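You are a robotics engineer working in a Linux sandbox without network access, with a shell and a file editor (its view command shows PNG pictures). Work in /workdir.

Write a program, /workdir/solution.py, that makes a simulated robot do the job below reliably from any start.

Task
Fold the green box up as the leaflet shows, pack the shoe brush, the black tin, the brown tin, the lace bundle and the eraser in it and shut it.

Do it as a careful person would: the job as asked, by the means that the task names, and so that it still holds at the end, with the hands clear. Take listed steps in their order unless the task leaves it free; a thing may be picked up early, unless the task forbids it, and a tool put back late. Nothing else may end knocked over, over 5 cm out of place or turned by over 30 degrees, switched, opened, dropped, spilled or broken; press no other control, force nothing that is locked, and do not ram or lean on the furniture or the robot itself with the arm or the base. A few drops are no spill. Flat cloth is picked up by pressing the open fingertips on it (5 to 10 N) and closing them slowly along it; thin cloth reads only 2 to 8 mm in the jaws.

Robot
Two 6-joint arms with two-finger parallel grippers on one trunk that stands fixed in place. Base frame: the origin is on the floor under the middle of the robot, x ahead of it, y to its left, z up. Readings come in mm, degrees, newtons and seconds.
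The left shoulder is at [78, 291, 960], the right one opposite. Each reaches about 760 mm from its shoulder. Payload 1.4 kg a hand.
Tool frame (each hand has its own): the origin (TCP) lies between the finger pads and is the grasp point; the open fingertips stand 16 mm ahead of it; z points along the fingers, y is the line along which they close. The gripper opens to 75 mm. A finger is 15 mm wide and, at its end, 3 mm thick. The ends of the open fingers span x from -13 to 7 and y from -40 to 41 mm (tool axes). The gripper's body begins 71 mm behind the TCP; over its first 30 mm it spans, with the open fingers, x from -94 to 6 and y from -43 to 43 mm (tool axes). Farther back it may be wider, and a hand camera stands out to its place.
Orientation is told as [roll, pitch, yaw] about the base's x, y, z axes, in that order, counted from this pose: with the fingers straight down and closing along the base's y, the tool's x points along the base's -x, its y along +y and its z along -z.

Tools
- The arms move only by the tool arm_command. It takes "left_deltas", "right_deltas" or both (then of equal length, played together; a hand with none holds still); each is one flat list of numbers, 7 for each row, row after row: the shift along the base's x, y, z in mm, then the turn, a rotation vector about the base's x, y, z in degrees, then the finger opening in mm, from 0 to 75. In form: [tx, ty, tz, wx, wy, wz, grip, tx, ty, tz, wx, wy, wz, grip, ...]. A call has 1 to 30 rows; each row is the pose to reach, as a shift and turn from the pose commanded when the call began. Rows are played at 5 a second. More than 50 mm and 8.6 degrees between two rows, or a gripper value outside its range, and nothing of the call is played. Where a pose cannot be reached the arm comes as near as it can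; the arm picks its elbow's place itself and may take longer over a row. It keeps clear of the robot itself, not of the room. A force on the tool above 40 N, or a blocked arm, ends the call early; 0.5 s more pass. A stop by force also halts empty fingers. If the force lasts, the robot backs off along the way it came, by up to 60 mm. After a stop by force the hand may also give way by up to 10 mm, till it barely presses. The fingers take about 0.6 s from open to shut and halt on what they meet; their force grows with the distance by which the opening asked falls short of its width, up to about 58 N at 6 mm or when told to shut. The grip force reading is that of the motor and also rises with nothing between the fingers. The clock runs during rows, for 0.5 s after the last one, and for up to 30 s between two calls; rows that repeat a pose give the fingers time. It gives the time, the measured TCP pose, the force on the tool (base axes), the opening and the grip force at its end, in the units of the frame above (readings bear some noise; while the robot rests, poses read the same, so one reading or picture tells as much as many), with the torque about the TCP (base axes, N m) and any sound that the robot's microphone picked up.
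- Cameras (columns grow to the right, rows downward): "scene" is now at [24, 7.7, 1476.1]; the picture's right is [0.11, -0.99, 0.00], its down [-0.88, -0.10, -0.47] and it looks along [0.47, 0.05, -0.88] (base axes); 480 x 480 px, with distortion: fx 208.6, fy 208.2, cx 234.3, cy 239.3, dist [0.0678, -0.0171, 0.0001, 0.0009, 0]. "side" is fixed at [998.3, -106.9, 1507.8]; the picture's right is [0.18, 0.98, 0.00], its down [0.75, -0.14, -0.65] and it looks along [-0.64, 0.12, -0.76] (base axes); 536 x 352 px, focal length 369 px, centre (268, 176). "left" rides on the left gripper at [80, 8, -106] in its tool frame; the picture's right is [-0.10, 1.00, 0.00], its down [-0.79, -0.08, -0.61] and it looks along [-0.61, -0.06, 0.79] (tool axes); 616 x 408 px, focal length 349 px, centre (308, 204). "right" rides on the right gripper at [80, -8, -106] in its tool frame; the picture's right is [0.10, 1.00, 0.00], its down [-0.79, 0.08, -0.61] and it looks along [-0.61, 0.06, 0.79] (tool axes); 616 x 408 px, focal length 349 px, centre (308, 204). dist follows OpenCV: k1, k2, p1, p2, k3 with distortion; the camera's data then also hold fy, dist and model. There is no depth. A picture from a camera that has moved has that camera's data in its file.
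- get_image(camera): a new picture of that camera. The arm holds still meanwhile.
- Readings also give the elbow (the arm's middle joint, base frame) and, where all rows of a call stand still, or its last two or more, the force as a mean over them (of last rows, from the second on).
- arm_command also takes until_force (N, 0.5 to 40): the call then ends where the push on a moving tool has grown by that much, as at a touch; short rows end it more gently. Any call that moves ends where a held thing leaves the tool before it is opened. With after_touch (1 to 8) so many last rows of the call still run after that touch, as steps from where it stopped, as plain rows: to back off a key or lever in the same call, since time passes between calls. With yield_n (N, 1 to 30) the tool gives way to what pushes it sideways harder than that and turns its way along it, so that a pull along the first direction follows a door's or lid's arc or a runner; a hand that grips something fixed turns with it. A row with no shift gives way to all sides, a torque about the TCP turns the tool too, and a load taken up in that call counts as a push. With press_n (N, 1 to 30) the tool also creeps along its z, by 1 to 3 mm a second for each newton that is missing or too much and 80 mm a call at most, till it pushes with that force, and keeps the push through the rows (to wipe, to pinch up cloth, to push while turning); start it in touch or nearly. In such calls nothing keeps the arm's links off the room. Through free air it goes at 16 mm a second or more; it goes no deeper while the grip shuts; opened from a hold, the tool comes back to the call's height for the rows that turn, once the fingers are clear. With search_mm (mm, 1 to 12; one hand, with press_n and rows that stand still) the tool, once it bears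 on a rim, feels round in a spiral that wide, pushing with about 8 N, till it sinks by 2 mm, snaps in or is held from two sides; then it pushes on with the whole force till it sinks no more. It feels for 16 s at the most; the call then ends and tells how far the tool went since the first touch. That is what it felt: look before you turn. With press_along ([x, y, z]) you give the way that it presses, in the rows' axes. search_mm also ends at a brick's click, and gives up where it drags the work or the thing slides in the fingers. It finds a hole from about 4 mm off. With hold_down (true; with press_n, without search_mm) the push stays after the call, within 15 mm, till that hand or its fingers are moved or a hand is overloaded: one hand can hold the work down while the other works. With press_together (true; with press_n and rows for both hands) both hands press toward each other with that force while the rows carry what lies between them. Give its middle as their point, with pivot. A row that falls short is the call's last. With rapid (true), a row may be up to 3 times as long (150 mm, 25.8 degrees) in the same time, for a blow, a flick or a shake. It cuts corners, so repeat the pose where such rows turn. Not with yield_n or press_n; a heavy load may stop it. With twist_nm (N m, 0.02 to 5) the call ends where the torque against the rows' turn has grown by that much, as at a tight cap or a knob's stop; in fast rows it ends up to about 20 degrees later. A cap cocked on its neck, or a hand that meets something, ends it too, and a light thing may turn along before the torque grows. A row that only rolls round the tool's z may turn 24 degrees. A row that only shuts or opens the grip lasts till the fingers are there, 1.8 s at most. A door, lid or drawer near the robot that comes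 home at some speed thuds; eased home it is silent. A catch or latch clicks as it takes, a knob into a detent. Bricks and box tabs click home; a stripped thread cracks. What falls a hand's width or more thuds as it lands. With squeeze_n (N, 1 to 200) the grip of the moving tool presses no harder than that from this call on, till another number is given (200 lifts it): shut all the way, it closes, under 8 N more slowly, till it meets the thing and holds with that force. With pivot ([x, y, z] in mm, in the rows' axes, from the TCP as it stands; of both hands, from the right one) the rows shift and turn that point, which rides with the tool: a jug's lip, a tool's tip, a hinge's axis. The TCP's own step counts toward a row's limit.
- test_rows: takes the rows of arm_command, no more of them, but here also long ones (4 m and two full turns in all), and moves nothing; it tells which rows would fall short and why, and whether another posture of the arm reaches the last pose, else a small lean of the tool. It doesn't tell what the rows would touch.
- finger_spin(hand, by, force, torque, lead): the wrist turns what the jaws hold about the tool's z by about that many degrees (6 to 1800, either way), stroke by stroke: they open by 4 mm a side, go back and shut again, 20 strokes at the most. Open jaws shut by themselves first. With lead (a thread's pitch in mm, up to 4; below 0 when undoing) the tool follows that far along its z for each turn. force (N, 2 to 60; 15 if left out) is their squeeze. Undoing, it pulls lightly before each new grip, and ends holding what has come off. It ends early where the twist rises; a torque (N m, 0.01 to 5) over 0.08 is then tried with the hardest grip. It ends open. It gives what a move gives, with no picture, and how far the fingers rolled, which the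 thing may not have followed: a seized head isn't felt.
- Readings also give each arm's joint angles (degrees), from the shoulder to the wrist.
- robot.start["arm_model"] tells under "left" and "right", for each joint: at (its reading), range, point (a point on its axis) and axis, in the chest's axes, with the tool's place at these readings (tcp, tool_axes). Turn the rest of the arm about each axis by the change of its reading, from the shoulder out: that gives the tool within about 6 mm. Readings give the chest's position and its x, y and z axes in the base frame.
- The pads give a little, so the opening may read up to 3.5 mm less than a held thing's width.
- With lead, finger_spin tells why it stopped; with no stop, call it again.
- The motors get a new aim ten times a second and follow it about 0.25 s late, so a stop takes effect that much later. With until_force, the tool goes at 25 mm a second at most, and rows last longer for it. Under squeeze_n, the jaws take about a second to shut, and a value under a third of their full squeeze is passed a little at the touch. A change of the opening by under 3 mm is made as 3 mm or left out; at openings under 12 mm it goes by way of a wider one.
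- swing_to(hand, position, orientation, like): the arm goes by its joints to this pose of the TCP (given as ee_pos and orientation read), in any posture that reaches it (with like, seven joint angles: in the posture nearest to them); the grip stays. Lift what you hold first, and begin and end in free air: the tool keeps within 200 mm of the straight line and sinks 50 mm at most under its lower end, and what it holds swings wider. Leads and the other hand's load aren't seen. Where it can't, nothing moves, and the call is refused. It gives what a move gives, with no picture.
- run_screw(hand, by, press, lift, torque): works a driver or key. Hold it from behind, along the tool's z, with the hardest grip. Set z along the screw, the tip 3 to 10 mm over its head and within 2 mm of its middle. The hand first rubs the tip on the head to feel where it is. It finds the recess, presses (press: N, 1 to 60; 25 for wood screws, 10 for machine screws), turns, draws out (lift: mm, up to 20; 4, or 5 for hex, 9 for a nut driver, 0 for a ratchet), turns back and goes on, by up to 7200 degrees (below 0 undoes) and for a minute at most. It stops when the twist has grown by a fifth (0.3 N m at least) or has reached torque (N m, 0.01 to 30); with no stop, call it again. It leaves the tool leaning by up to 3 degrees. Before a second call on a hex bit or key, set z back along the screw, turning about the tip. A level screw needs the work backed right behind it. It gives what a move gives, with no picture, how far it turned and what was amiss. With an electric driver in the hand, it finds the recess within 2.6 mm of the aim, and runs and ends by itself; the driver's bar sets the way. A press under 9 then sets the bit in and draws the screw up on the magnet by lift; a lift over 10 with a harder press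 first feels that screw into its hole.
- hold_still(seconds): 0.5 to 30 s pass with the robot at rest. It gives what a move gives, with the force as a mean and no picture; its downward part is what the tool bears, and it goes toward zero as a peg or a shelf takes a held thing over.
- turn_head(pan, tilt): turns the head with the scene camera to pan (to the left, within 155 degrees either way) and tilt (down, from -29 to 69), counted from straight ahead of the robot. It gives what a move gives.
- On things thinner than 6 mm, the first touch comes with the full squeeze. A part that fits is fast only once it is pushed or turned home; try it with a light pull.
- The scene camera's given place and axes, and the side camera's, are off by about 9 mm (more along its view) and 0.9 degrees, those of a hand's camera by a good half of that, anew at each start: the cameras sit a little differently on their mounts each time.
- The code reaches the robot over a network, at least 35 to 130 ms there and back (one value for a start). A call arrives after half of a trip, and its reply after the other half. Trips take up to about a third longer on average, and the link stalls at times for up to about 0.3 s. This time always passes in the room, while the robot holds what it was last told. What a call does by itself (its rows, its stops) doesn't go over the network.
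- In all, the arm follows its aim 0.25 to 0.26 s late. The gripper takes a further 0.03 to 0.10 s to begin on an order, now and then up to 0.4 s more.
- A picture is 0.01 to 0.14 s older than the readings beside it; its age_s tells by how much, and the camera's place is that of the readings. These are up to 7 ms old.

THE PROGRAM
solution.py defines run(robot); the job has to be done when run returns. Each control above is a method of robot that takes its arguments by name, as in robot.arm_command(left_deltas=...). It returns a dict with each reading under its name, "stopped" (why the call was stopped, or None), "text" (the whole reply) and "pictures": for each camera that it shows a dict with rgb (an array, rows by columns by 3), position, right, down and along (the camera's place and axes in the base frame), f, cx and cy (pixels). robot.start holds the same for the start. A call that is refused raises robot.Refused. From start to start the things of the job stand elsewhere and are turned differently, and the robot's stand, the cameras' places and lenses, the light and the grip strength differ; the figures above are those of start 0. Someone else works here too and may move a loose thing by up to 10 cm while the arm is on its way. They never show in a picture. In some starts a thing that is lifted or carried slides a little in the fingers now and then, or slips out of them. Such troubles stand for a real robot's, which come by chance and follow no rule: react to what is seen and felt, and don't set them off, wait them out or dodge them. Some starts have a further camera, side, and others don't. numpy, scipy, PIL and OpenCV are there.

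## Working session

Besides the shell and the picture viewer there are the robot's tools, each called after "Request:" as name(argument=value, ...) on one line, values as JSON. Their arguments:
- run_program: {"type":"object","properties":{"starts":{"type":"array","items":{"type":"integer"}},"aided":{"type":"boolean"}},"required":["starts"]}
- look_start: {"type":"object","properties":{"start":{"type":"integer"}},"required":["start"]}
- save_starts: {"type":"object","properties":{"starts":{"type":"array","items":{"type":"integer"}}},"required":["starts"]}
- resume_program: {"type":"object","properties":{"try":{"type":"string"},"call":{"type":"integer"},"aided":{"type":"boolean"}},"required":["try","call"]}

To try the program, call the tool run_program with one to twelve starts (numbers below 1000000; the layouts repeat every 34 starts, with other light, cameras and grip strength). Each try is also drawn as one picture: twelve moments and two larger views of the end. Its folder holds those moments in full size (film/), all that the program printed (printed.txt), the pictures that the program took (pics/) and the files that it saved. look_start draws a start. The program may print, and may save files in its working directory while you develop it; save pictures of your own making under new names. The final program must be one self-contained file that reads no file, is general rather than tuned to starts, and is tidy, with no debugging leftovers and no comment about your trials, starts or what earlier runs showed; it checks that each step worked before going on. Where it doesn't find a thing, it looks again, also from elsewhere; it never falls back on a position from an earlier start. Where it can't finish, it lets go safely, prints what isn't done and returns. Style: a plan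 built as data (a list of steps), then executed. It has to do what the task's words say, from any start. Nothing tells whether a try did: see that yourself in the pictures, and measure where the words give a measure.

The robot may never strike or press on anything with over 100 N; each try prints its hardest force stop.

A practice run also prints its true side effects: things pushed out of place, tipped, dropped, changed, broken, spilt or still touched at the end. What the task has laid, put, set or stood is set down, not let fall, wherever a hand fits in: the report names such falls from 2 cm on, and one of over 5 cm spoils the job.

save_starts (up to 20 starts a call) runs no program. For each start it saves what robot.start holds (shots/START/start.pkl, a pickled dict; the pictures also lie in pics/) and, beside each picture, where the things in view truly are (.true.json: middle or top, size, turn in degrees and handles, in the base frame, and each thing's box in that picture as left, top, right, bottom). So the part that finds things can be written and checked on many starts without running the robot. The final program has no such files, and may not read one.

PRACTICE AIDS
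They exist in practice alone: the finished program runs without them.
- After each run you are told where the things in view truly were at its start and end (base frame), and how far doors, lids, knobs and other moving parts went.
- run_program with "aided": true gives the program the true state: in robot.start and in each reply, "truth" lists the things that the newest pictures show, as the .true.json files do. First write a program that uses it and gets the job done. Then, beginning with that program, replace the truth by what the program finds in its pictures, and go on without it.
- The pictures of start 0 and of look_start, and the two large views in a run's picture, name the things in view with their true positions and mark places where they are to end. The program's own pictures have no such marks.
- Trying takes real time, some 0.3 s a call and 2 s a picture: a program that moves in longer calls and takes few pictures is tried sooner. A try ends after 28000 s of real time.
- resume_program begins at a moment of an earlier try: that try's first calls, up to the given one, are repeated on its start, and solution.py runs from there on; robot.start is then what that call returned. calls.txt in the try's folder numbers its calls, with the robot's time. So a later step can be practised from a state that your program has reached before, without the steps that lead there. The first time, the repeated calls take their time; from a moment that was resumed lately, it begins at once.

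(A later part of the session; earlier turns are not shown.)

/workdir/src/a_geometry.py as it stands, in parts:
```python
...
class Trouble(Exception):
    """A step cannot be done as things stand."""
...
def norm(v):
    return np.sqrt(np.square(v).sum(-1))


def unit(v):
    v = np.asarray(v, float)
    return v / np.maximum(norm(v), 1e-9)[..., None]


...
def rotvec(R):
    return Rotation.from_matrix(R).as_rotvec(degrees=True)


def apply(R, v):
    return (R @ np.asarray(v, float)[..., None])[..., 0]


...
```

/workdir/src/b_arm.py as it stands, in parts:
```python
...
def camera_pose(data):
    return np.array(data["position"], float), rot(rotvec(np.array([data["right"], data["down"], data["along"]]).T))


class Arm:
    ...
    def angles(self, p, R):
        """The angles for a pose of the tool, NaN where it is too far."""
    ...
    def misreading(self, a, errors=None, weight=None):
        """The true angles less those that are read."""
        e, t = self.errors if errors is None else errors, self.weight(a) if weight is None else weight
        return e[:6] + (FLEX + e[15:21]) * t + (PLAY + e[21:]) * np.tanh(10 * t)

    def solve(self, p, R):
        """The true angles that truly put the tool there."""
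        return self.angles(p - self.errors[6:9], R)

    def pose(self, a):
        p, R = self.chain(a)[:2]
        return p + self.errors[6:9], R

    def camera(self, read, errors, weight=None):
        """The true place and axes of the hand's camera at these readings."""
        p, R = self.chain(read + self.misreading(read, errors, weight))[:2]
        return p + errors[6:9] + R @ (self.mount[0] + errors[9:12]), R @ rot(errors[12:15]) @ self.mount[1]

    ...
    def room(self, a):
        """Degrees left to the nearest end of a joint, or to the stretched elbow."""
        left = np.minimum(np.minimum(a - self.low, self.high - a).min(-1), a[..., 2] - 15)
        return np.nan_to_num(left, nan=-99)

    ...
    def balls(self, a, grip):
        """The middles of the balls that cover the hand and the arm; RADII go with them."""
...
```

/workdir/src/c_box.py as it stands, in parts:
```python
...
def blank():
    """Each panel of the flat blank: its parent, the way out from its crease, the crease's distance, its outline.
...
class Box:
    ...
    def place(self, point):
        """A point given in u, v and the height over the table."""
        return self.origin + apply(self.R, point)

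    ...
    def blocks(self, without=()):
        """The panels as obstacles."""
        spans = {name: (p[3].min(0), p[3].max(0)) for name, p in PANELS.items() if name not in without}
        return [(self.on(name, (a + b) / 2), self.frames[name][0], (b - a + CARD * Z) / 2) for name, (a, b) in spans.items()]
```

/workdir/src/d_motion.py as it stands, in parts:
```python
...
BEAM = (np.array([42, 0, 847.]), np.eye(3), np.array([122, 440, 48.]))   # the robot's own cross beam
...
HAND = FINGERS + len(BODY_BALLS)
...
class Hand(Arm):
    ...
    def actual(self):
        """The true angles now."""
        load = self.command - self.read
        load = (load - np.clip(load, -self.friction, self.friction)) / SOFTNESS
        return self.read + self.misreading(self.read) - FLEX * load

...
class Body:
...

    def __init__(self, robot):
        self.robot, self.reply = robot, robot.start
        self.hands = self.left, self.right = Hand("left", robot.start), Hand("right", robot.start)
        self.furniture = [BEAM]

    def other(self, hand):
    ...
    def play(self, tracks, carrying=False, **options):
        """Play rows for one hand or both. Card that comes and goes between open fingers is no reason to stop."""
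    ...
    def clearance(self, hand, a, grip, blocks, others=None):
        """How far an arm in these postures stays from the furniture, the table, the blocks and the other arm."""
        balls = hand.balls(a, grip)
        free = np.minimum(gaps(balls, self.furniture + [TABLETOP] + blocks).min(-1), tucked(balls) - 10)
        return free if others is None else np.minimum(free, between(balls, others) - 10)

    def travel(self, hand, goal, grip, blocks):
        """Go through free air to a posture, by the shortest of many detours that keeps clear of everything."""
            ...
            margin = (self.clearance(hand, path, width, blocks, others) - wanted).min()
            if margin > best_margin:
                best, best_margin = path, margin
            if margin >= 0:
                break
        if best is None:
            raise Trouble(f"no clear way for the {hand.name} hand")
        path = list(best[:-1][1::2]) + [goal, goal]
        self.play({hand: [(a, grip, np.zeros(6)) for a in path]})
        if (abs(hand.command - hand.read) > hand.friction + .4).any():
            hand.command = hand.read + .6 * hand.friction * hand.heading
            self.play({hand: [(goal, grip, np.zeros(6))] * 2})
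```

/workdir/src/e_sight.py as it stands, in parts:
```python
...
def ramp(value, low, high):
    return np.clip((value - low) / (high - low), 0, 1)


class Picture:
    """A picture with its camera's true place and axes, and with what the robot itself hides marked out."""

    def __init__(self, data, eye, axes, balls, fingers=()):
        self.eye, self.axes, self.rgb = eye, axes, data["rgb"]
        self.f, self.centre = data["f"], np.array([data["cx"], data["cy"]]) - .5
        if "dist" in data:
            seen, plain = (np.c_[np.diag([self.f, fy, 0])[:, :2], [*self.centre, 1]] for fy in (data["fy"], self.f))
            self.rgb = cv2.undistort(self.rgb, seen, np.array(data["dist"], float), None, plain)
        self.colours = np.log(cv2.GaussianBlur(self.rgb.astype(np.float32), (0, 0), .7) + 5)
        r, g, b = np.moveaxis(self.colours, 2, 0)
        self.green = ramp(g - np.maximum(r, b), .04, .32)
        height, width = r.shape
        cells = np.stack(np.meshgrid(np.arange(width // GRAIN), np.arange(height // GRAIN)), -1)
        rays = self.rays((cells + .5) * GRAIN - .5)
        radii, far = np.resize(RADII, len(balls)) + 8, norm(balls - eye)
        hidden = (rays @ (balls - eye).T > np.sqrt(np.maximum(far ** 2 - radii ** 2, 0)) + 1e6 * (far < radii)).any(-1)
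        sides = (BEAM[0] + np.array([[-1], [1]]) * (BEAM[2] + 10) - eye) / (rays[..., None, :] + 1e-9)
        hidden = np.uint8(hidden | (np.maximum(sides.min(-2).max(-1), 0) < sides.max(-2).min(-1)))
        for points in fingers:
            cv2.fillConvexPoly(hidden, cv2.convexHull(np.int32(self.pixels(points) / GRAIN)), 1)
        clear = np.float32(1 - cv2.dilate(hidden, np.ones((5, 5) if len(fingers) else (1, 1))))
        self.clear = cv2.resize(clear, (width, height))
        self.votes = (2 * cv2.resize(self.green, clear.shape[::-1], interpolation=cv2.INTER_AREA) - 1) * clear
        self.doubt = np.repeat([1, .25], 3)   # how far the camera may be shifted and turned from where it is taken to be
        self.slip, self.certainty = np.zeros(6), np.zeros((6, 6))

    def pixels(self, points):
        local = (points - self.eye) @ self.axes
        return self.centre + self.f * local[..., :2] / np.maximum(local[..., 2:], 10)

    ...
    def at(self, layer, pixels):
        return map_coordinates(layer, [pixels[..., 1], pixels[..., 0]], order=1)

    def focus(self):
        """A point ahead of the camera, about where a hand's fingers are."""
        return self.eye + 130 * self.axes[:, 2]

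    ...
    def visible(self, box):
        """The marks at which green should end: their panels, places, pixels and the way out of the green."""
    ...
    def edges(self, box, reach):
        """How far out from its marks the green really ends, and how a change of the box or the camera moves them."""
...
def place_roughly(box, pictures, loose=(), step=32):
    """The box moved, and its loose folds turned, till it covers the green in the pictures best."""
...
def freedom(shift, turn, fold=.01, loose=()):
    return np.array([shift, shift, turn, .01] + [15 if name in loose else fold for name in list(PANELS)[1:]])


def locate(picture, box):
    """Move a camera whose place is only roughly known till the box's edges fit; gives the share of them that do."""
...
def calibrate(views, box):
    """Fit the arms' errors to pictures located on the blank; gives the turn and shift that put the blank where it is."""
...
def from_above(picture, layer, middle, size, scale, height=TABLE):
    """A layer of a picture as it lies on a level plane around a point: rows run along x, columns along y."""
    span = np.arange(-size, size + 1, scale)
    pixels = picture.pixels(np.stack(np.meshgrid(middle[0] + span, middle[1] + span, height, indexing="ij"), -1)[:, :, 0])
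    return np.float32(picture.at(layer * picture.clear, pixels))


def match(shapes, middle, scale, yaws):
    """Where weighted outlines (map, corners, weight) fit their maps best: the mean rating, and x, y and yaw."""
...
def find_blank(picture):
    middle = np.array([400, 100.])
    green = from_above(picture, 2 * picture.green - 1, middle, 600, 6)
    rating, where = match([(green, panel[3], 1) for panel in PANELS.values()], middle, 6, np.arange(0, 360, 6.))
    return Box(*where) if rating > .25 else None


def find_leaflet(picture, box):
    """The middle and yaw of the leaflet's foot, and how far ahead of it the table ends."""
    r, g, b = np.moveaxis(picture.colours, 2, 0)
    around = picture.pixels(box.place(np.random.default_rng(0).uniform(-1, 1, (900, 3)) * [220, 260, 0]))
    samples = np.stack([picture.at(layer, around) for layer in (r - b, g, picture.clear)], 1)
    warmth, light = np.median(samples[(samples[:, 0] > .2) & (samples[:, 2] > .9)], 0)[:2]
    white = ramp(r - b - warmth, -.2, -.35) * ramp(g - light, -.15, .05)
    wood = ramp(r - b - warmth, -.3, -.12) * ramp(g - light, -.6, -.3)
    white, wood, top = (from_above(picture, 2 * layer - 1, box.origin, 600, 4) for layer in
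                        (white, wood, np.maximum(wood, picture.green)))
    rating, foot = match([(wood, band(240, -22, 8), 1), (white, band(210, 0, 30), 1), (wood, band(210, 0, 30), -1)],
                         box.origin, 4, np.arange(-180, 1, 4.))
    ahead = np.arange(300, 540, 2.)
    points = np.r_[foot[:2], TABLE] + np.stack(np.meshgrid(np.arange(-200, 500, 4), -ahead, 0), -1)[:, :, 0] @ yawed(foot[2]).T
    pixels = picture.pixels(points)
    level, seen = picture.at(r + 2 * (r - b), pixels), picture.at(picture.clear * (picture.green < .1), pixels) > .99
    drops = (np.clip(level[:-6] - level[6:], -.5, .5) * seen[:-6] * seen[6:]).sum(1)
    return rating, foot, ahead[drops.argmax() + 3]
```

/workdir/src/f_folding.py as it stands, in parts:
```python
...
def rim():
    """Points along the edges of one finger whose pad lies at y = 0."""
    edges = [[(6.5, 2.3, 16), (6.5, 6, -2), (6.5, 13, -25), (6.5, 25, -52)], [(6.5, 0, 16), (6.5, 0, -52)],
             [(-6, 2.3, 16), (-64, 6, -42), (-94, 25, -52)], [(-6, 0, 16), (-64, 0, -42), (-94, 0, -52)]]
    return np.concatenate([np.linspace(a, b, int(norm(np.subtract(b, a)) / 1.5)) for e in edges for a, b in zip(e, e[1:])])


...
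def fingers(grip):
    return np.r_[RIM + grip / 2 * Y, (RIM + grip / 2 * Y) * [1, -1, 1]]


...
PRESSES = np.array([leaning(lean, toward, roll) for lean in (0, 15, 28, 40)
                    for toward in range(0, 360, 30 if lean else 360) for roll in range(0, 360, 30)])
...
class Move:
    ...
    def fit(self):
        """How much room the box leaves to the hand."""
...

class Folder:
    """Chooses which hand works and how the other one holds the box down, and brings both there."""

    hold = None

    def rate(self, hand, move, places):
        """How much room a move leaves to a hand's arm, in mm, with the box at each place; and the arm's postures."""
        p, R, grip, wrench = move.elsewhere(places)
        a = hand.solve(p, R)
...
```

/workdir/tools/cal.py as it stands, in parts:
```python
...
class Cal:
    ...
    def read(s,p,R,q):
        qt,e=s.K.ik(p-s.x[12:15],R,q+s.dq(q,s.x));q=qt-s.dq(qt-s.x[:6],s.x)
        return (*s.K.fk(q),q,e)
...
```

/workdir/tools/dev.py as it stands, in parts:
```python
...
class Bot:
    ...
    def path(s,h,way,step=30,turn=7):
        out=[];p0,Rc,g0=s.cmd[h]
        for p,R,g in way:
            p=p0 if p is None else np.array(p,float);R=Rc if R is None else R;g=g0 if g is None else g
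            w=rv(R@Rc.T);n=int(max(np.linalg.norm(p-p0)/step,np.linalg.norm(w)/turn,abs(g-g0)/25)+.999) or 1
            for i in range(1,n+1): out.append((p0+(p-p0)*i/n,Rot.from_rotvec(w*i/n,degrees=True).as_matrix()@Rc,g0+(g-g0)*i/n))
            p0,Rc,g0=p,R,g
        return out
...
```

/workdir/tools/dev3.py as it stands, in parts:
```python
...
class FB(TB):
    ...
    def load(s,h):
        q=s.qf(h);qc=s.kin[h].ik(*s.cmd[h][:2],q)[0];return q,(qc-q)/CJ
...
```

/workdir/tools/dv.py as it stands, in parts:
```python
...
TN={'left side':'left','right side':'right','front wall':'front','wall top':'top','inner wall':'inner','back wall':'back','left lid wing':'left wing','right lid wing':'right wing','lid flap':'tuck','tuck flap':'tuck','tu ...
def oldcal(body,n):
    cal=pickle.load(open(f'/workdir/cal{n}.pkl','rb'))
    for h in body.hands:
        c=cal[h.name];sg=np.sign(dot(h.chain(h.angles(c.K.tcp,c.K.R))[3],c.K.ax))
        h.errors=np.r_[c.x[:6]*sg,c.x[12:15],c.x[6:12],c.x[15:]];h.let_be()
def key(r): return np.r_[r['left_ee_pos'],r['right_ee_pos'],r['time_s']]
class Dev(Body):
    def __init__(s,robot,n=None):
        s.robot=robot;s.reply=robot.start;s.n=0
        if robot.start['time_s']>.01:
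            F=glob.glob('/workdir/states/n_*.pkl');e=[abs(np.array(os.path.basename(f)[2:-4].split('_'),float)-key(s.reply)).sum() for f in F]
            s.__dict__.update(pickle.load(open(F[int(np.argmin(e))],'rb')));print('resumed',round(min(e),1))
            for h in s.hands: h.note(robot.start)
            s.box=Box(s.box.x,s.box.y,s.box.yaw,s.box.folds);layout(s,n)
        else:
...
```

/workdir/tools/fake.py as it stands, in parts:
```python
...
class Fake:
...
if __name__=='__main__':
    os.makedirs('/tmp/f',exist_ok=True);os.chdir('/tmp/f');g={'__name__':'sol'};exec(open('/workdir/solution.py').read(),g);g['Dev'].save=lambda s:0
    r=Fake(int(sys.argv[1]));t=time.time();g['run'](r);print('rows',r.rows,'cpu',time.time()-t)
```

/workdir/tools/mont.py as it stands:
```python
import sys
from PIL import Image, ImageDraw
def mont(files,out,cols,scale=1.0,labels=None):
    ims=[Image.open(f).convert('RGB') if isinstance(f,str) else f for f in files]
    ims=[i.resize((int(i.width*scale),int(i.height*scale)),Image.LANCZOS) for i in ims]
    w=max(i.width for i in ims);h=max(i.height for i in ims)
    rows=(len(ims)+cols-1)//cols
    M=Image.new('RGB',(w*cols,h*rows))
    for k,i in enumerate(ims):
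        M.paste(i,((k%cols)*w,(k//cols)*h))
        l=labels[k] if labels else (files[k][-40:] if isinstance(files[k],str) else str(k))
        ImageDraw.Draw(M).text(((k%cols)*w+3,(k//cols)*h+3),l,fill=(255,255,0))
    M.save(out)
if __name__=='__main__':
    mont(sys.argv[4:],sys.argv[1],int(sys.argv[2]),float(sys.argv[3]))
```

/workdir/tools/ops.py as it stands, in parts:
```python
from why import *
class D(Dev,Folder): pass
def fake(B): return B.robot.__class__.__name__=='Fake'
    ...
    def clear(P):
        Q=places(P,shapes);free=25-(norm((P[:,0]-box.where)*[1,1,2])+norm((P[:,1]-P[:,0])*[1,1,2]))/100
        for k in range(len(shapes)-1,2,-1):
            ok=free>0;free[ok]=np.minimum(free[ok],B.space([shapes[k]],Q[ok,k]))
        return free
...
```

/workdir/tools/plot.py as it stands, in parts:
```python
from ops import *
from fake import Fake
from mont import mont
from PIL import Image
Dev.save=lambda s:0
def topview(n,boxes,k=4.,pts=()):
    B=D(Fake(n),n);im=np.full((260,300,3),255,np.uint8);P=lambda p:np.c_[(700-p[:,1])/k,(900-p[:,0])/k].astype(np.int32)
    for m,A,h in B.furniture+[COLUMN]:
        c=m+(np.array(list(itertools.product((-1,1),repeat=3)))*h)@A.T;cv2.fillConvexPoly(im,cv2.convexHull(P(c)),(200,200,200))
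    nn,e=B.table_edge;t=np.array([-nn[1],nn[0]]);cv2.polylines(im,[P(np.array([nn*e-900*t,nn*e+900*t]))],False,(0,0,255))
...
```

```bash
cd /workdir; cat > src/h_watching.py <<'E'
# ---------------------------------------------------------------- looking

class Watcher(Folder):
    """Finds out where things are, and how the arms and cameras are off."""

    head = np.zeros(3), np.eye(3)   # how the scene camera truly sits on its mount

    def picture(self, name):
        data = self.robot.get_image(camera=name)["pictures"][name]
        (eye, axes), balls = camera_pose(data), {hand.name: hand.balls(hand.actual(), hand.opening) for hand in self.hands}
        if name == "scene":
            picture = Picture(data, eye + axes @ self.head[0], axes @ self.head[1], np.concatenate(list(balls.values())))
            picture.given, picture.doubt = (eye, axes), np.repeat([1.5, .1], 3)
            return picture
        hand = getattr(self, name)
        R = axes @ hand.mount[1].T
        hand.read = hand.angles(eye - R @ hand.mount[0], R)
        (eye, axes), (p, R) = hand.camera(hand.read, hand.errors), hand.pose(hand.read + hand.misreading(hand.read))
        balls[name][:HAND] = eye - 999 * axes[:, 2]
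        picture = Picture(data, eye, axes, np.concatenate(list(balls.values())), np.split(p + fingers(hand.opening) @ R.T, 2))
        picture.read = hand.read
        return picture

    def views(self, hand, targets, distances, margin):
        """The postures, clear of everything, in which a hand's camera looks at one of these points."""
        sight = PRESSES @ hand.mount[1] @ unit([0, -.15, 1])
        offsets = -apply(PRESSES, hand.mount[0]) - np.array(distances)[:, None, None] * sight
        p = (np.array(targets)[:, None, None] + offsets).reshape(-1, 3)
        turn = np.arange(len(p)) % len(PRESSES)
        a, other = hand.solve(p, PRESSES[turn]), self.other(hand)
        a = a[(hand.room(a) > 10) & (sight[turn, 2] < -.55)]
        return a[self.clearance(hand, a, 75., self.box.blocks(), other.balls(other.actual(), other.opening)[None]) > margin]

    def stand_back(self):
        for hand, azimuth in zip(self.hands, (45, -15)):
            self.travel(hand, np.array([azimuth, -100, 95, 85, 0, 0.]), 75, self.box.blocks() if self.box else [])

    def find_box(self):
        """Find the flat blank and what stands around it, with the head turned if need be."""
        self.stand_back()
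        pan, tilt = self.robot.start["head pan, tilt"]
        for turn in (0, 20, -20, 45):
            if turn:
                self.robot.turn_head(pan=pan + turn, tilt=tilt)
            picture = self.picture("scene")
            if box := find_blank(picture):
                self.box = fit(place_roughly(box, [picture], step=4), [picture], freedom(20, 5), (4, 4, 3, 3, 2, 2))[0]
                return picture
        raise Trouble("the blank is nowhere to be seen")

    def note_furniture(self, picture):
        _, foot, depth = find_leaflet(picture, self.box)
        R, middle = rot(foot[2] * Z), np.r_[foot[:2], TABLE]
        leaning_back = R @ rot(-27 * X)
        self.furniture = [BEAM, (middle + leaning_back @ [0, 58, 148], leaning_back, np.array([212, 60, 150.]))]
        self.table_edge = R[:2, 1], middle @ R[:, 1] - depth

    def study(self, hand, count=9):
        """Pictures of the blank from postures that differ as much as possible, each located on the blank."""
        box = self.box
        a = self.views(hand, box.place([(u, v, 0) for u in (-90, 0, 90) for v in (-130, 0, 130)]), (230, 290, 350), 55)
        eyes, axes = hand.camera(a, hand.errors)
        local = (box.rim()[box.rim()[:, 0] > 190] - eyes[:, None]) @ axes
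        shown = (abs(local[..., :2]) < local[..., 2:] * [.75, .5]).all(-1).sum(1)
        a = a[shown >= np.quantile(shown, .5)]
        chosen = [hand.target]
        while len(chosen) <= count:
            chosen.append(a[cdist(a * [1, 1, 1, .8, .8, .6], np.array(chosen) * [1, 1, 1, .8, .8, .6]).min(1).argmax()])
        pictures, chosen = [], chosen[1:]
        while chosen:
            goal = chosen.pop(cdist(chosen, [hand.target]).argmin())
            with contextlib.suppress(Trouble):
                self.travel(hand, goal, 75, box.blocks())
                picture = self.picture(hand.name)
                if locate(picture, box) > .6:
                    pictures.append(picture)
        self.stand_back()
        return pictures

    def get_ready(self):
        """Find the blank and the furniture, and measure the arms and the cameras on the blank."""
        for _ in range(3):
            scene = self.find_box()
            self.note_furniture(scene)
            views = {hand: self.study(hand) for hand in self.hands}
            before, scene = self.box, self.find_box()
            if norm(self.box.where - before.where) < 5 and min(map(len, views.values())) > 4:
                self.box, misfit = calibrate(views, before)
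                locate(scene, self.box)
                eye, axes = scene.given
                self.head = (scene.eye - eye) @ axes, axes.T @ scene.axes
                return self.note_furniture(scene)
        raise Trouble("the arms could not be measured on the blank")
E
python3 - <<'E'
s=open('/workdir/src/d_motion.py').read()
s=s.replace('''        self.furniture = [BEAM]
''','''        self.furniture, self.box = [BEAM], None
''').replace('''        if (abs(hand.command - hand.read) > hand.friction + .4).any():''','''        if (abs(hand.command - hand.read) > hand.friction + .4).any():''')
s=s.replace('''        self.play({hand: [(a, grip, np.zeros(6)) for a in path]})
''','''        if abs(goal - start).max() < .1 and grip == hand.grip:
            return
        self.play({hand: [(a, grip, np.zeros(6)) for a in path]})
''')
open('/workdir/src/d_motion.py','w').write(s)
s=open('/workdir/src/f_folding.py').read()
s=s.replace("class Folder:","class Folder(Body):")
open('/workdir/src/f_folding.py','w').write(s)
E
cat > solution.py <<'E'
import sys,glob,pickle,time
for _f in sorted(glob.glob('/workdir/src/*.py')): exec(compile(open(_f).read(),_f,'exec'),globals())
np.set_printoptions(precision=1,suppress=True,linewidth=200)
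class Rec:
    def __init__(s,r): s.r=r;s.start=r.start;s.log=[];s.T={}
    def __getattr__(s,k): return getattr(s.r,k)
    def get_image(s,camera):
        x=s.r.get_image(camera=camera);t=x['truth'];t=t['things'] if isinstance(t,dict) else t;s.T.update({y['name']:y for y in t})
        s.log.append((camera,x['pictures'][camera],dict(s.T),copy.deepcopy(s.B.hands)));return x
def run(robot):
    r=Rec(robot);B=r.B=Watcher(r);t=time.process_time()
    try:
        B.get_ready();g=r.T['green box'];print('box',B.box.where-[*g['centre'][:2],g['yaw']],time.process_time()-t,len(r.log))
        c=np.array(r.T['shoe brush']['centre'])
        for d in (260,330,400):
            a=B.views(B.right,[c],(d,),40);ax=B.right.camera(a,B.right.errors)[1]
            if len(a): B.travel(B.right,a[ax[:,2,2].argmin()],75,[]);B.picture('right')
        B.stand_back()
    finally:
        pickle.dump(dict(log=r.log,start=robot.start,state={k:v for k,v in B.__dict__.items() if k!='robot'}),open('rec.pkl','wb'))
E
python3 - <<'E'
import pickle
print([k for k in pickle.load(open('/workdir/shots/0/start.pkl','rb'))])
E
```

```text
['stopped', 'text', 'time_s', 'left_ee_pos', 'left_orientation', 'left_force', 'left_ft_torque', 'left_grip_width', 'left_grip_force', 'left_joint angles', 'left_elbow', 'right_ee_pos', 'right_orientation', 'right_force', 'right_ft_torque', 'right_grip_width', 'right_grip_force', 'right_joint angles', 'right_elbow', 'chest position', 'chest axes', 'head pan, tilt', 'pictures', 'arm_model']
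```

```bash
cd /workdir; sed -i 's/^class D(Dev,Folder): pass/class D(Dev): pass/' tools/ops.py; sed -i 's/^class Dev(Body):/class Dev(Folder):/' tools/dv.py; python3 - <<'E'
s=open('/workdir/solution.py').read()
s=s.replace("""import sys,glob,pickle,time
for _f in sorted(glob.glob('/workdir/src/*.py')): exec(compile(open(_f).read(),_f,'exec'),globals())
""","""import sys,time;sys.path.insert(0,'/workdir/tools')
from dv import *
""")
open('/workdir/solution.py','w').write(s)
E
```

```text
(no output)
```

Request:
run_program(starts=[12,5], aided=true)

```text
start 12: the program ran to its end; ended at 106 s after 54 calls; force stops 0; side effects: none; picture: runs/067_start12/film.png
truly, at the start (base frame, mm): green box middle [339.0, 81.0, 741.0], turned 39.0 degrees; shoe brush middle [586.0, -159.0, 760.0], turned -49.0 degrees; green box inside top [338.0, 82.0, 743.0], turned 39.0 degrees; black tin middle [628.0, -63.0, 759.0], turned -49.0 degrees; brown tin middle [687.0, -131.0, 759.0], turned -49.0 degrees; lace bundle middle [484.0, -194.0, 758.0], turned -49.0 degrees; eraser middle [548.0, -268.0, 759.0], turned -49.0 degrees; green box left side middle [239.0, 0.0, 741.0], turned to 0.0 degrees (shut 90.0, open 0.0); green box back wall middle [264.0, 173.0, 741.0], turned to -0.0 degrees (shut 90.0, open 0.0); green box left back ear middle [165.0, 92.0, 741.0], turned to 0.0 degrees (shut 90.0, open 0.0); green box left front ear middle [313.0, -91.0, 741.0], turned to -0.0 degrees (shut 90.0, open 0.0); green box front wall middle [413.0, -11.0, 741.0], turned to -0.0 degrees (shut 90.0, open 0.0); green box right side middle [438.0, 161.0, 741.0], turned to 0.0 degrees (shut 90.0, open 0.0); green box right back ear middle [364.0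, 253.0, 741.0], turned to 0.0 degrees (shut 90.0, open 0.0); green box lid middle [193.0, 261.0, 741.0], turned to 0.0 degrees (shut 90.0, open 0.0); green box wall top middle [432.0, -34.0, 741.0], turned to -0.0 degrees (shut 90.0, open 0.0)
truly, at the end (base frame, mm): green box middle [339.0, 81.0, 741.0], turned 39.0 degrees; shoe brush middle [586.0, -159.0, 760.0], turned -49.0 degrees; green box inside top [338.0, 82.0, 743.0], turned 39.0 degrees; black tin middle [628.0, -63.0, 759.0], turned -49.0 degrees; brown tin middle [687.0, -131.0, 759.0], turned -49.0 degrees; lace bundle middle [484.0, -194.0, 758.0], turned -49.0 degrees; eraser middle [548.0, -268.0, 759.0], turned -49.0 degrees; yellow duster middle [335.0, 560.0, 756.0], its own corners [[373.0, 665.0, 741.0], [434.0, 567.0, 741.0], [413.0, 496.0, 771.0], [253.0, 484.0, 741.0]], 36% lying open; green box right lid wing middle [283.0, 338.0, 741.0], turned to 0.0 degrees (shut 90.0, open 0.0); green box lid flap middle [125.0, 345.0, 741.0], turned to 0.0 degrees (shut 90.0, open 0.0); green box lid middle [193.0, 261.0, 741.0], turned to 0.0 degrees (shut 90.0, open 0.0); red flannel middle [151.0, 654.0, 758.0], its own corners [[74.0, 651.0, 741.0], [172.0, 597.0, 741.0], [278.0, 676.0, 741.0], [111.0, 771.0, 741.0]], 35% lying open; green box right back ear middle [364.0, 253.0, 741.0], turned to 0.0 degrees (shut 90.0, open 0.0); green box left front ear middle [313.0, -91.0, 741.0], turned to -0.0 degrees (shut 90.0, open 0.0); green box back wall middle [264.0, 173.0, 741.0], turned to -0.0 degrees (shut 90.0, open 0.0); green box left lid wing middle [100.0, 190.0, 741.0], turned to 0.0 degrees (shut 90.0, open 0.0)
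truly, parts that move: green box left side turns from 90 (shut) to 0 (open) degrees: 0 at the start, 0 to 0 on the way, 0 at the end; green box back wall turns from 90 (shut) to 0 (open) degrees: -0 at the start, -0 to -0 on the way, -0 at the end; green box left back ear turns from 90 (shut) to 0 (open) degrees: 0 at the start, 0 to 0 on the way, 0 at the end; green box left front ear turns from 90 (shut) to 0 (open) degrees: -0 at the start, -0 to -0 on the way, -0 at the end; green box front wall turns from 90 (shut) to 0 (open) degrees: -0 at the start, -0 to -0 on the way, -0 at the end; green box right side turns from 90 (shut) to 0 (open) degrees: 0 at the start, 0 to 0 on the way, 0 at the end; green box right back ear turns from 90 (shut) to 0 (open) degrees: 0 at the start, 0 to 0 on the way, 0 at the end; green box lid turns from 90 (shut) to 0 (open) degrees: 0 at the start, 0 to 0 on the way, 0 at the end
box [-12.5   8.6   1.5] 5.75816673 20

start 5: the program crashed; ended at 12 s after 9 calls; force stops 0; side effects: none; picture: runs/067_start5/film.png
truly, at the start (base frame, mm): green box middle [292.0, 162.0, 741.0], turned 47.0 degrees; shoe brush middle [493.0, -93.0, 760.0], turned -44.0 degrees; green box inside top [290.0, 163.0, 743.0], turned 47.0 degrees; black tin middle [527.0, 6.0, 759.0], turned -44.0 degrees; brown tin middle [592.0, -56.0, 759.0], turned -44.0 degrees; lace bundle middle [395.0, -137.0, 758.0], turned -44.0 degrees; eraser middle [466.0, -205.0, 759.0], turned -44.0 degrees; green box left front ear middle [292.0, -12.0, 741.0], turned to -0.0 degrees (shut 90.0, open 0.0); goods board middle [490.0, -97.0, 744.0], turned -44.0 degrees; green box front wall middle [379.0, 82.0, 741.0], turned to -0.0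 degrees (shut 90.0, open 0.0); green box inner wall middle [422.0, 42.0, 741.0], turned to -0.0 degrees (shut 90.0, open 0.0); green box left side middle [205.0, 67.0, 741.0], turned to 0.0 degrees (shut 90.0, open 0.0); green box wall top middle [401.0, 61.0, 741.0], turned to -0.0 degrees (shut 90.0, open 0.0); green box right side middle [378.0, 256.0, 741.0], turned to 0.0 degrees (shut 90.0, open 0.0); green box back wall middle [204.0, 242.0, 741.0], turned to -0.0 degrees (shut 90.0, open 0.0); green box right front ear middle [465.0, 176.0, 741.0], turned to -0.0 degrees (shut 90.0, open 0.0)
truly, at the end (base frame, mm): green box middle [292.0, 162.0, 741.0], turned 47.0 degrees; shoe brush middle [493.0, -93.0, 760.0], turned -44.0 degrees; green box inside top [290.0, 163.0, 743.0], turned 47.0 degrees; black tin middle [527.0, 6.0, 759.0], turned -44.0 degrees; brown tin middle [592.0, -56.0, 759.0], turned -44.0 degrees; lace bundle middle [395.0, -137.0, 758.0], turned -44.0 degrees; eraser middle [466.0, -205.0, 759.0], turned -44.0 degrees; green box right lid wing middle [198.0, 407.0, 741.0], turned to 0.0 degrees (shut 90.0, open 0.0); green box right back ear middle [291.0, 335.0, 741.0], turned to 0.0 degrees (shut 90.0, open 0.0); yellow duster middle [264.0, 631.0, 756.0], its own corners [[302.0, 736.0, 741.0], [363.0, 638.0, 741.0], [342.0, 566.0, 771.0], [182.0, 555.0, 741.0]], 36% lying open; green box lid middle [121.0, 318.0, 741.0], turned to 0.0 degrees (shut 90.0, open 0.0); green box back wall middle [204.0, 242.0, 741.0], turned to -0.0 degrees (shut 90.0, open 0.0); box leaflet middle [504.0, 326.0, 873.0], turned -44.0 degrees; green box right side middle [378.0, 256.0, 741.0], turned to 0.0 degrees (shut 90.0, open 0.0); red flannel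 middle [80.0, 725.0, 758.0], its own corners [[3.0, 722.0, 741.0], [101.0, 668.0, 741.0], [208.0, 746.0, 741.0], [40.0, 842.0, 741.0]], 35% lying open; goods board middle [490.0, -97.0, 744.0], turned -44.0 degrees
truly, parts that move: green box left front ear turns from 90 (shut) to 0 (open) degrees: -0 at the start, -0 to -0 on the way, -0 at the end; green box front wall turns from 90 (shut) to 0 (open) degrees: -0 at the start, -0 to -0 on the way, -0 at the end; green box inner wall turns from 90 (shut) to 0 (open) degrees: -0 at the start, -0 to -0 on the way, -0 at the end; green box left side turns from 90 (shut) to 0 (open) degrees: 0 at the start, 0 to 0 on the way, 0 at the end; green box wall top turns from 90 (shut) to 0 (open) degrees: -0 at the start, -0 to -0 on the way, -0 at the end; green box right side turns from 90 (shut) to 0 (open) degrees: 0 at the start, 0 to 0 on the way, 0 at the end; green box back wall turns from 90 (shut) to 0 (open) degrees: -0 at the start, -0 to -0 on the way, -0 at the end; green box right front ear turns from 90 (shut) to 0 (open) degrees: -0 at the start, -0 to -0 on the way, -0 at the end
Traceback (most recent call last):
  File "solution.py", line 13, in run
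    B.get_ready();g=r.T['green box'];print('box',B.box.where-[*g['centre'][:2],g['yaw']],time.process_time()-t,len(r.log))
    ~~~~~~~~~~~^^
  File "/workdir/src/h_watching.py", line 83, in get_ready
    scene = self.find_box()
  File "/workdir/src/h_watching.py", line 49, in find_box
    raise Trouble("the blank is nowhere to be seen")
dv.Trouble: the blank is nowhere to be seen
```

```bash
cd /workdir; ls -la --time-style=full-iso runs/067_start12/pics | awk '{print $7,$9}' | grep png | cut -c1-8,19- | tr '\n' ' '; ls -la --time-style=full-iso runs/067_start12/ runs/067_start5 | awk '{print $7,$9}' | cut -c1-8,19-| tr '\n' ' '; cat > /tmp/t.py <<'E'
import sys;sys.path.insert(0,'/workdir/tools')
from dv import *
from mont import mont
from PIL import Image
L=[]
for run in('067_start5','067_start12'):
    r=pickle.load(open(f'runs/{run}/rec.pkl','rb'));cam,d,T,H=r['log'][0]
    P=Picture(d,*camera_pose(d),np.concatenate([h.balls(h.actual(),75.) for h in H]))
    L+=[Image.fromarray(np.uint8(P.rgb*(.5+.5*P.clear[...,None]))),Image.fromarray(np.uint8(255*P.green))]
    green = from_above(P, 2 * P.green - 1, np.array([400,100.]), 600, 6)
    print(match([(green, panel[3], 1) for panel in PANELS.values()], np.array([400,100.]), 6, np.arange(0, 360, 6.)))
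mont(L,'v/a.png',4,.8)
E
python3 /tmp/t.py
```

```text
00:00:00 000_left.png 00:00:00 000_right.png 00:00:00 000_scene.png 00:00:00 000_side.png 00:00:00 004_scene.png 00:00:00 006_left.png 00:00:00 009_left.png 00:00:00 011_left.png 00:00:00 014_left.png 00:00:00 016_left.png 00:00:00 019_left.png 00:00:00 023_left.png 00:00:00 026_left.png 00:00:00 028_left.png 00:00:00 033_right.png 00:00:00 035_right.png 00:00:00 038_right.png 00:00:00 040_right.png 00:00:00 044_right.png 00:00:00 048_right.png 00:00:00 050_right.png 00:00:00 053_right.png 00:00:00 056_right.png 00:00:00 059_scene.png 00:00:00 062_right.png 00:00:00 064_right.png 00:00:00 066_right.png     10:26:10 . 10:23:49 .. 00:00:00 calls.txt 10:26:10 film 00:00:00 film.png 10:25:55 pics 10:25:45 printed.txt 10:26:00 rec.pkl 10:23:47 solution.py       10:24:14 . 10:23:49 .. 00:00:00 calls.txt 10:24:14 film 00:00:00 film.png 10:24:06 pics 10:24:06 printed.txt 10:24:06 rec.pkl 10:23:49 solution.py (np.float32(0.0030040897), array([148. , 214. ,  28.8]))
(np.float32(0.4699073), array([340. ,  76. ,  39.6]))
```

View /workdir/v/a.png

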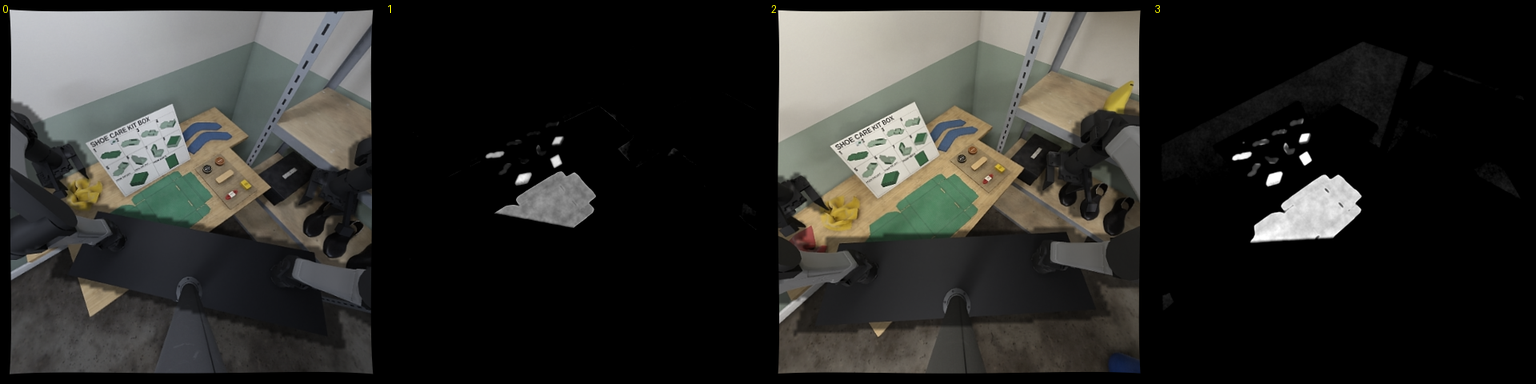

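```bash
cd /workdir; cat > /tmp/t.py <<'E'
import sys;sys.path.insert(0,'/workdir/tools')
from plot import *
np.set_printoptions(precision=2)
S={}
for n in range(34):
    F=Fake(n);B=D(F,n)
    for cam in('scene','left','right'):
        d=F.start['pictures'][cam];im=np.log(cv2.GaussianBlur(d['rgb'].astype(np.float32),(0,0),1.5)+5).reshape(-1,3);r,g,b=im.T
        gr=(g-r>.25)&(g>b+.03);wd=(r-b>.3)&(r-b<.8)&(g>4.6)&(r-g<.3)
        if gr.sum()>800: S.setdefault((cam=='scene','green'),[]).append([*np.quantile((g-r)[gr],[.15,.5]),*np.quantile((g-b)[gr],[.1,.5]),np.exp(np.median(g[gr]))])
        if wd.sum()>2000: S.setdefault((cam=='scene','wood'),[]).append([np.median((g-r)[wd]),np.median((g-b)[wd]),np.exp(np.median(g[wd]))])
        if cam=='scene':
            w=im.reshape(480,480,3)[105:125,200:260].reshape(-1,3);S.setdefault((1,'wall'),[]).append([np.median(w[:,1]-w[:,0]),np.median(w[:,1]-w[:,2])])
for k,v in S.items(): print(k,len(v),*np.quantile(v,[0,.1,.5,.9,1],axis=0).T,sep='\n  ')
E
python3 /tmp/t.py
```

```text
(True, 'green')
  34
  [0.28 0.31 0.35 0.38 0.41]
  [0.31 0.35 0.41 0.46 0.48]
  [0.17 0.18 0.24 0.31 0.35]
  [0.18 0.21 0.27 0.33 0.37]
  [ 82.26  92.64 111.17 135.61 144.97]
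(True, 'wood')
  34
  [-0.21 -0.18 -0.15 -0.1  -0.08]
  [0.22 0.23 0.26 0.31 0.33]
  [114.67 121.46 136.2  151.74 167.17]
(1, 'wall')
  34
  [-0.08 -0.06  0.02  0.1   0.13]
  [-0.    0.05  0.11  0.19  0.26]
(False, 'green')
  51
  [0.27 0.33 0.37 0.41 0.44]
  [0.31 0.35 0.41 0.45 0.47]
  [0.16 0.2  0.26 0.3  0.33]
  [0.18 0.22 0.28 0.32 0.35]
  [ 80.21  92.04 110.71 138.92 158.56]
(False, 'wood')
  68
  [-0.25 -0.2  -0.16 -0.12 -0.11]
  [0.21 0.24 0.3  0.35 0.38]
  [108.15 120.94 140.41 166.4  189.25]
```

```bash
cd /workdir; python3 - <<'E'
s=open('src/e_sight.py').read()
s=s.replace('''class Picture:''','''def logarithmic(rgb):
    return np.log(cv2.GaussianBlur(rgb.astype(np.float32), (0, 0), .7) + 5)


def wood_samples(rgb):
    """The colours of some pixels that show wood, less what they would be in white light."""
    colours = logarithmic(rgb)[::6, ::6].reshape(-1, 3)
    r, g, b = colours.T
    return colours[(abs(r - b - .5) < .25) & (abs(r - g - .17) < .15) & (g > 4.5)] - np.float32([.155, 0, -.28])


class Picture:''')
s=s.replace("def __init__(self, data, eye, axes, balls, fingers=()):","def __init__(self, data, eye, axes, white, balls, fingers=()):")
s=s.replace('''        self.colours = np.log(cv2.GaussianBlur(self.rgb.astype(np.float32), (0, 0), .7) + 5)
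        r, g, b = np.moveaxis(self.colours, 2, 0)
        self.green = ramp(g - np.maximum(r, b), .04, .32)
''','''        self.colours = r, g, b = np.moveaxis(logarithmic(self.rgb) - white, 2, 0)
        self.green = ramp(np.minimum(g - r, g - b + .15), .04, .3)
''')
s=s.replace('''    r, g, b = np.moveaxis(picture.colours, 2, 0)
    around = picture.pixels(box.place(np.random.default_rng(0).uniform(-1, 1, (900, 3)) * [220, 260, 0]))
    samples = np.stack([picture.at(layer, around) for layer in (r - b, g, picture.clear)], 1)
    warmth, light = np.median(samples[(samples[:, 0] > .2) & (samples[:, 2] > .9)], 0)[:2]
    white = ramp(r - b - warmth, -.2, -.35) * ramp(g - light, -.15, .05)
    wood = ramp(r - b - warmth, -.3, -.12) * ramp(g - light, -.6, -.3)
''','''    r, g, b = picture.colours
    white, wood = ramp(r - b, .25, .12) * ramp(g, -.1, .1), ramp(r - b, .16, .32) * ramp(g, -.6, -.3)
''')
open('src/e_sight.py','w').write(s)
s=open('src/h_watching.py').read()
s=s.replace('''    head = np.zeros(3), np.eye(3)   # how the scene camera truly sits on its mount
''','''    def __init__(self, robot):
        super().__init__(robot)
        self.head = np.zeros(3), np.eye(3)   # how the scene camera truly sits on its mount
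        self.woods = {name: [wood_samples(data["rgb"])] for name, data in robot.start["pictures"].items()}
''')
s=s.replace('''        if name == "scene":
            picture = Picture(data, eye + axes @ self.head[0], axes @ self.head[1], np''','''        self.woods[name] = (self.woods[name] + [wood_samples(data["rgb"])])[:8]
        white = np.median(np.concatenate(self.woods[name] + [np.full((1, 3), 4.9, np.float32)]), 0)
        if name == "scene":
            picture = Picture(data, eye + axes @ self.head[0], axes @ self.head[1], white, np''').replace("Picture(data, eye, axes, np.conc","Picture(data, eye, axes, white, np.conc")
open('src/h_watching.py','w').write(s)
E
cat > tools/rep.py <<'E'
"""offline replay of recorded pictures"""
from dv import *
from mont import mont
from PIL import Image
import time
class Rep:
    def __init__(s,run):
        s.r=pickle.load(open(glob.glob(f'/workdir/runs/{run}*/rec.pkl')[0],'rb'));s.start=s.r['start'];s.log=s.r['log'];s.B=Watcher(s)
    def get_image(s,camera): return dict(pictures={camera:s.log[s.i][1]})
    def pic(s,i,errors=None):
        s.i=i;B=s.B;B.hands=B.left,B.right=copy.deepcopy(s.log[i][3])
        if errors is not None:
            for h,e in zip(B.hands,errors): h.errors=e
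        return B.picture(s.log[i][0])
    def box(s,i):
        T=s.log[i][2];g=T['green box'];return Box(*g['centre'][:2],g['yaw'],{TN.get(n[10:],n[10:]):x['now'] for n,x in T.items() if n.startswith('green box ') and 'now' in x})
def draw(P,box,reach=4):
    im=np.uint8(255*(P.rgb/255)**.8*(.6+.4*P.clear[...,None])).copy();_,_,px,nn=P.visible(box);off=P.edges(box,reach)[0]
    for p,o in zip(px,off): cv2.circle(im,tuple(np.int32(p*8+.5)),9,(255,0,0) if abs(o)<2 else (255,255,0) if abs(o)<99 else (0,200,255),-1,shift=3)
    return Image.fromarray(im)
E
cat > /tmp/t.py <<'E'
import sys;sys.path.insert(0,'/workdir/tools')
from rep import *
R=Rep('067_start12');tb=R.box(0);V={'left':[],'right':[]};L=[]
for i in range(1,19):
    P=R.pic(i);e0,A0=P.focus(),P.axes;sh=locate(P,tb);V[R.log[i][0]].append(P)
    print(i,round(sh,2),len(P.visible(tb)[0]),P.focus()-e0,rotvec(P.axes@A0.T),np.sqrt(np.diag(np.linalg.inv(P.certainty+1e-4*np.eye(6)))));L.append(draw(P,tb))
mont(L,'v/a.png',5,.5)
b,m=calibrate({R.B.left:V['left'],R.B.right:V['right']},tb);print(b.where-tb.where,m)
c=pickle.load(open('cal12.pkl','rb'))
for h in R.B.hands: print(h.errors)
oldcal(R.B,12)
for h in R.B.hands: print(h.errors)
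E
python3 /tmp/t.py
```

```text
1 0.23 179 [-139.9  182.2  -27.6] [-3.2 -4.7 -1.1] [3.2 3.4 3.1 0.9 0.9 0.5]
2 0.42 96 [-95.6 119.5   3.8] [-0.6  0.1  2.5] [18.3 20.6 41.3  6.9  8.4  0.6]
3 0.93 132 [ 2.5  7.9 -7.2] [1.5 3.1 0.3] [1.1 1.5 1.1 0.2 0.2 0.2]
4 0.67 105 [-11.9  22.2 -11.9] [0.8 1.8 0.2] [7.2 6.7 2.7 0.6 0.8 0.2]
5 0.38 124 [-122.2  128.1    9.8] [-0.7 -3.4  4.2] [4.8 2.  1.1 0.4 0.7 0.2]
6 0.86 122 [20.5 14.8  6.1] [4.4 0.5 0.2] [0.9 0.6 0.5 0.2 0.2 0.1]
7 0.81 122 [ 7.   8.6 -0.1] [ 2.5  1.8 -0.3] [1.5 1.9 3.1 0.5 0.4 0.2]
8 0.14 122 [-103.2  119.    -3.3] [-0.2 -0.1 14. ] [15.8 18.8 13.9  4.4  4.2  0.7]
9 0.36 150 [-82.7  95.1 -17.1] [ -5.8  -8.6 -13.9] [1.3 3.  1.7 0.4 0.4 0.3]
10 0.66 87 [ 0.3 -1.9  3.8] [-0.7  1.8  1. ] [2.3 1.7 5.3 0.5 0.9 0.2]
11 0.92 108 [ 1.2 -2.8  1.7] [0.2 1.1 1.6] [1.7 0.9 0.9 0.2 0.4 0.2]
12 0.92 120 [ 5.1  1.  10.5] [ 2.1 -1.2  0.9] [0.8 0.4 1.4 0.2 0.3 0.1]
13 0.16 153 [-155.1  183.4   -4. ] [-3.2 -1.5  4.1] [30.1  7.8 86.1  7.4 18.1  5.7]
14 0.58 107 [ 32.  -23.9  23.1] [2.2 4.  6.1] [1.6 4.5 4.4 1.  0.7 0.4]
15 0.81 65 [ 4.5 -1.   2.7] [-0.3 -0.9  2.1] [3.  2.5 1.  0.3 0.4 0.1]
16 0.89 87 [ 5.  -0.9  2. ] [-1.4  0.2  1.4] [1.8 2.2 0.8 0.7 0.5 0.2]
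17 0.94 162 [ 2.5 -0.3  4.5] [ 1.  -0.5  2.1] [0.9 0.4 1.  0.2 0.1 0.1]
18 0.63 75 [ 26.5 -45.6   9.3] [ 3.4 -0.8  0.5] [2.3 4.  3.  0.5 0.7 0.4]
[-3.5 -1.4 -0.3] 14.52583192642396
[ 1.9 -0.5 12.8 -8.5 -0.2  2.4  2.1  1.4 51.3  4.6 -3.2  0.4 -0.6  1.1 -0.7  0.  -0.1 -0.  -0.5  0.   0.  -0.  -0.   0.  -0.7  0.   0.1]
[-0.8 -0.8 -0.1  0.4  1.5 -1.9 -2.  -1.3  1.2 -0.6  0.6  0.5 -0.2  0.6 -0.5  0.   0.   0.   0.1 -0.   0.   0.  -0.  -0.   0.1  0.   0. ]
[ 0.3 -1.3  0.7  4.   0.8  0.7 20.8 -2.7 -2.8  4.6 -1.   4.8  0.4 -0.  -0.2 -0.   0.   0.   0.1 -0.   0.   0.  -0.   0.  -0.  -0.1  0. ]
[-0.4 -0.9  0.4 -0.3  1.  -1.8  1.9  0.9  0.6  0.4  0.2  1.5 -0.4  0.1 -0.7  0.   0.  -0.   0.1 -0.  -0.   0.  -0.   0.   0.1 -0.  -0. ]
```

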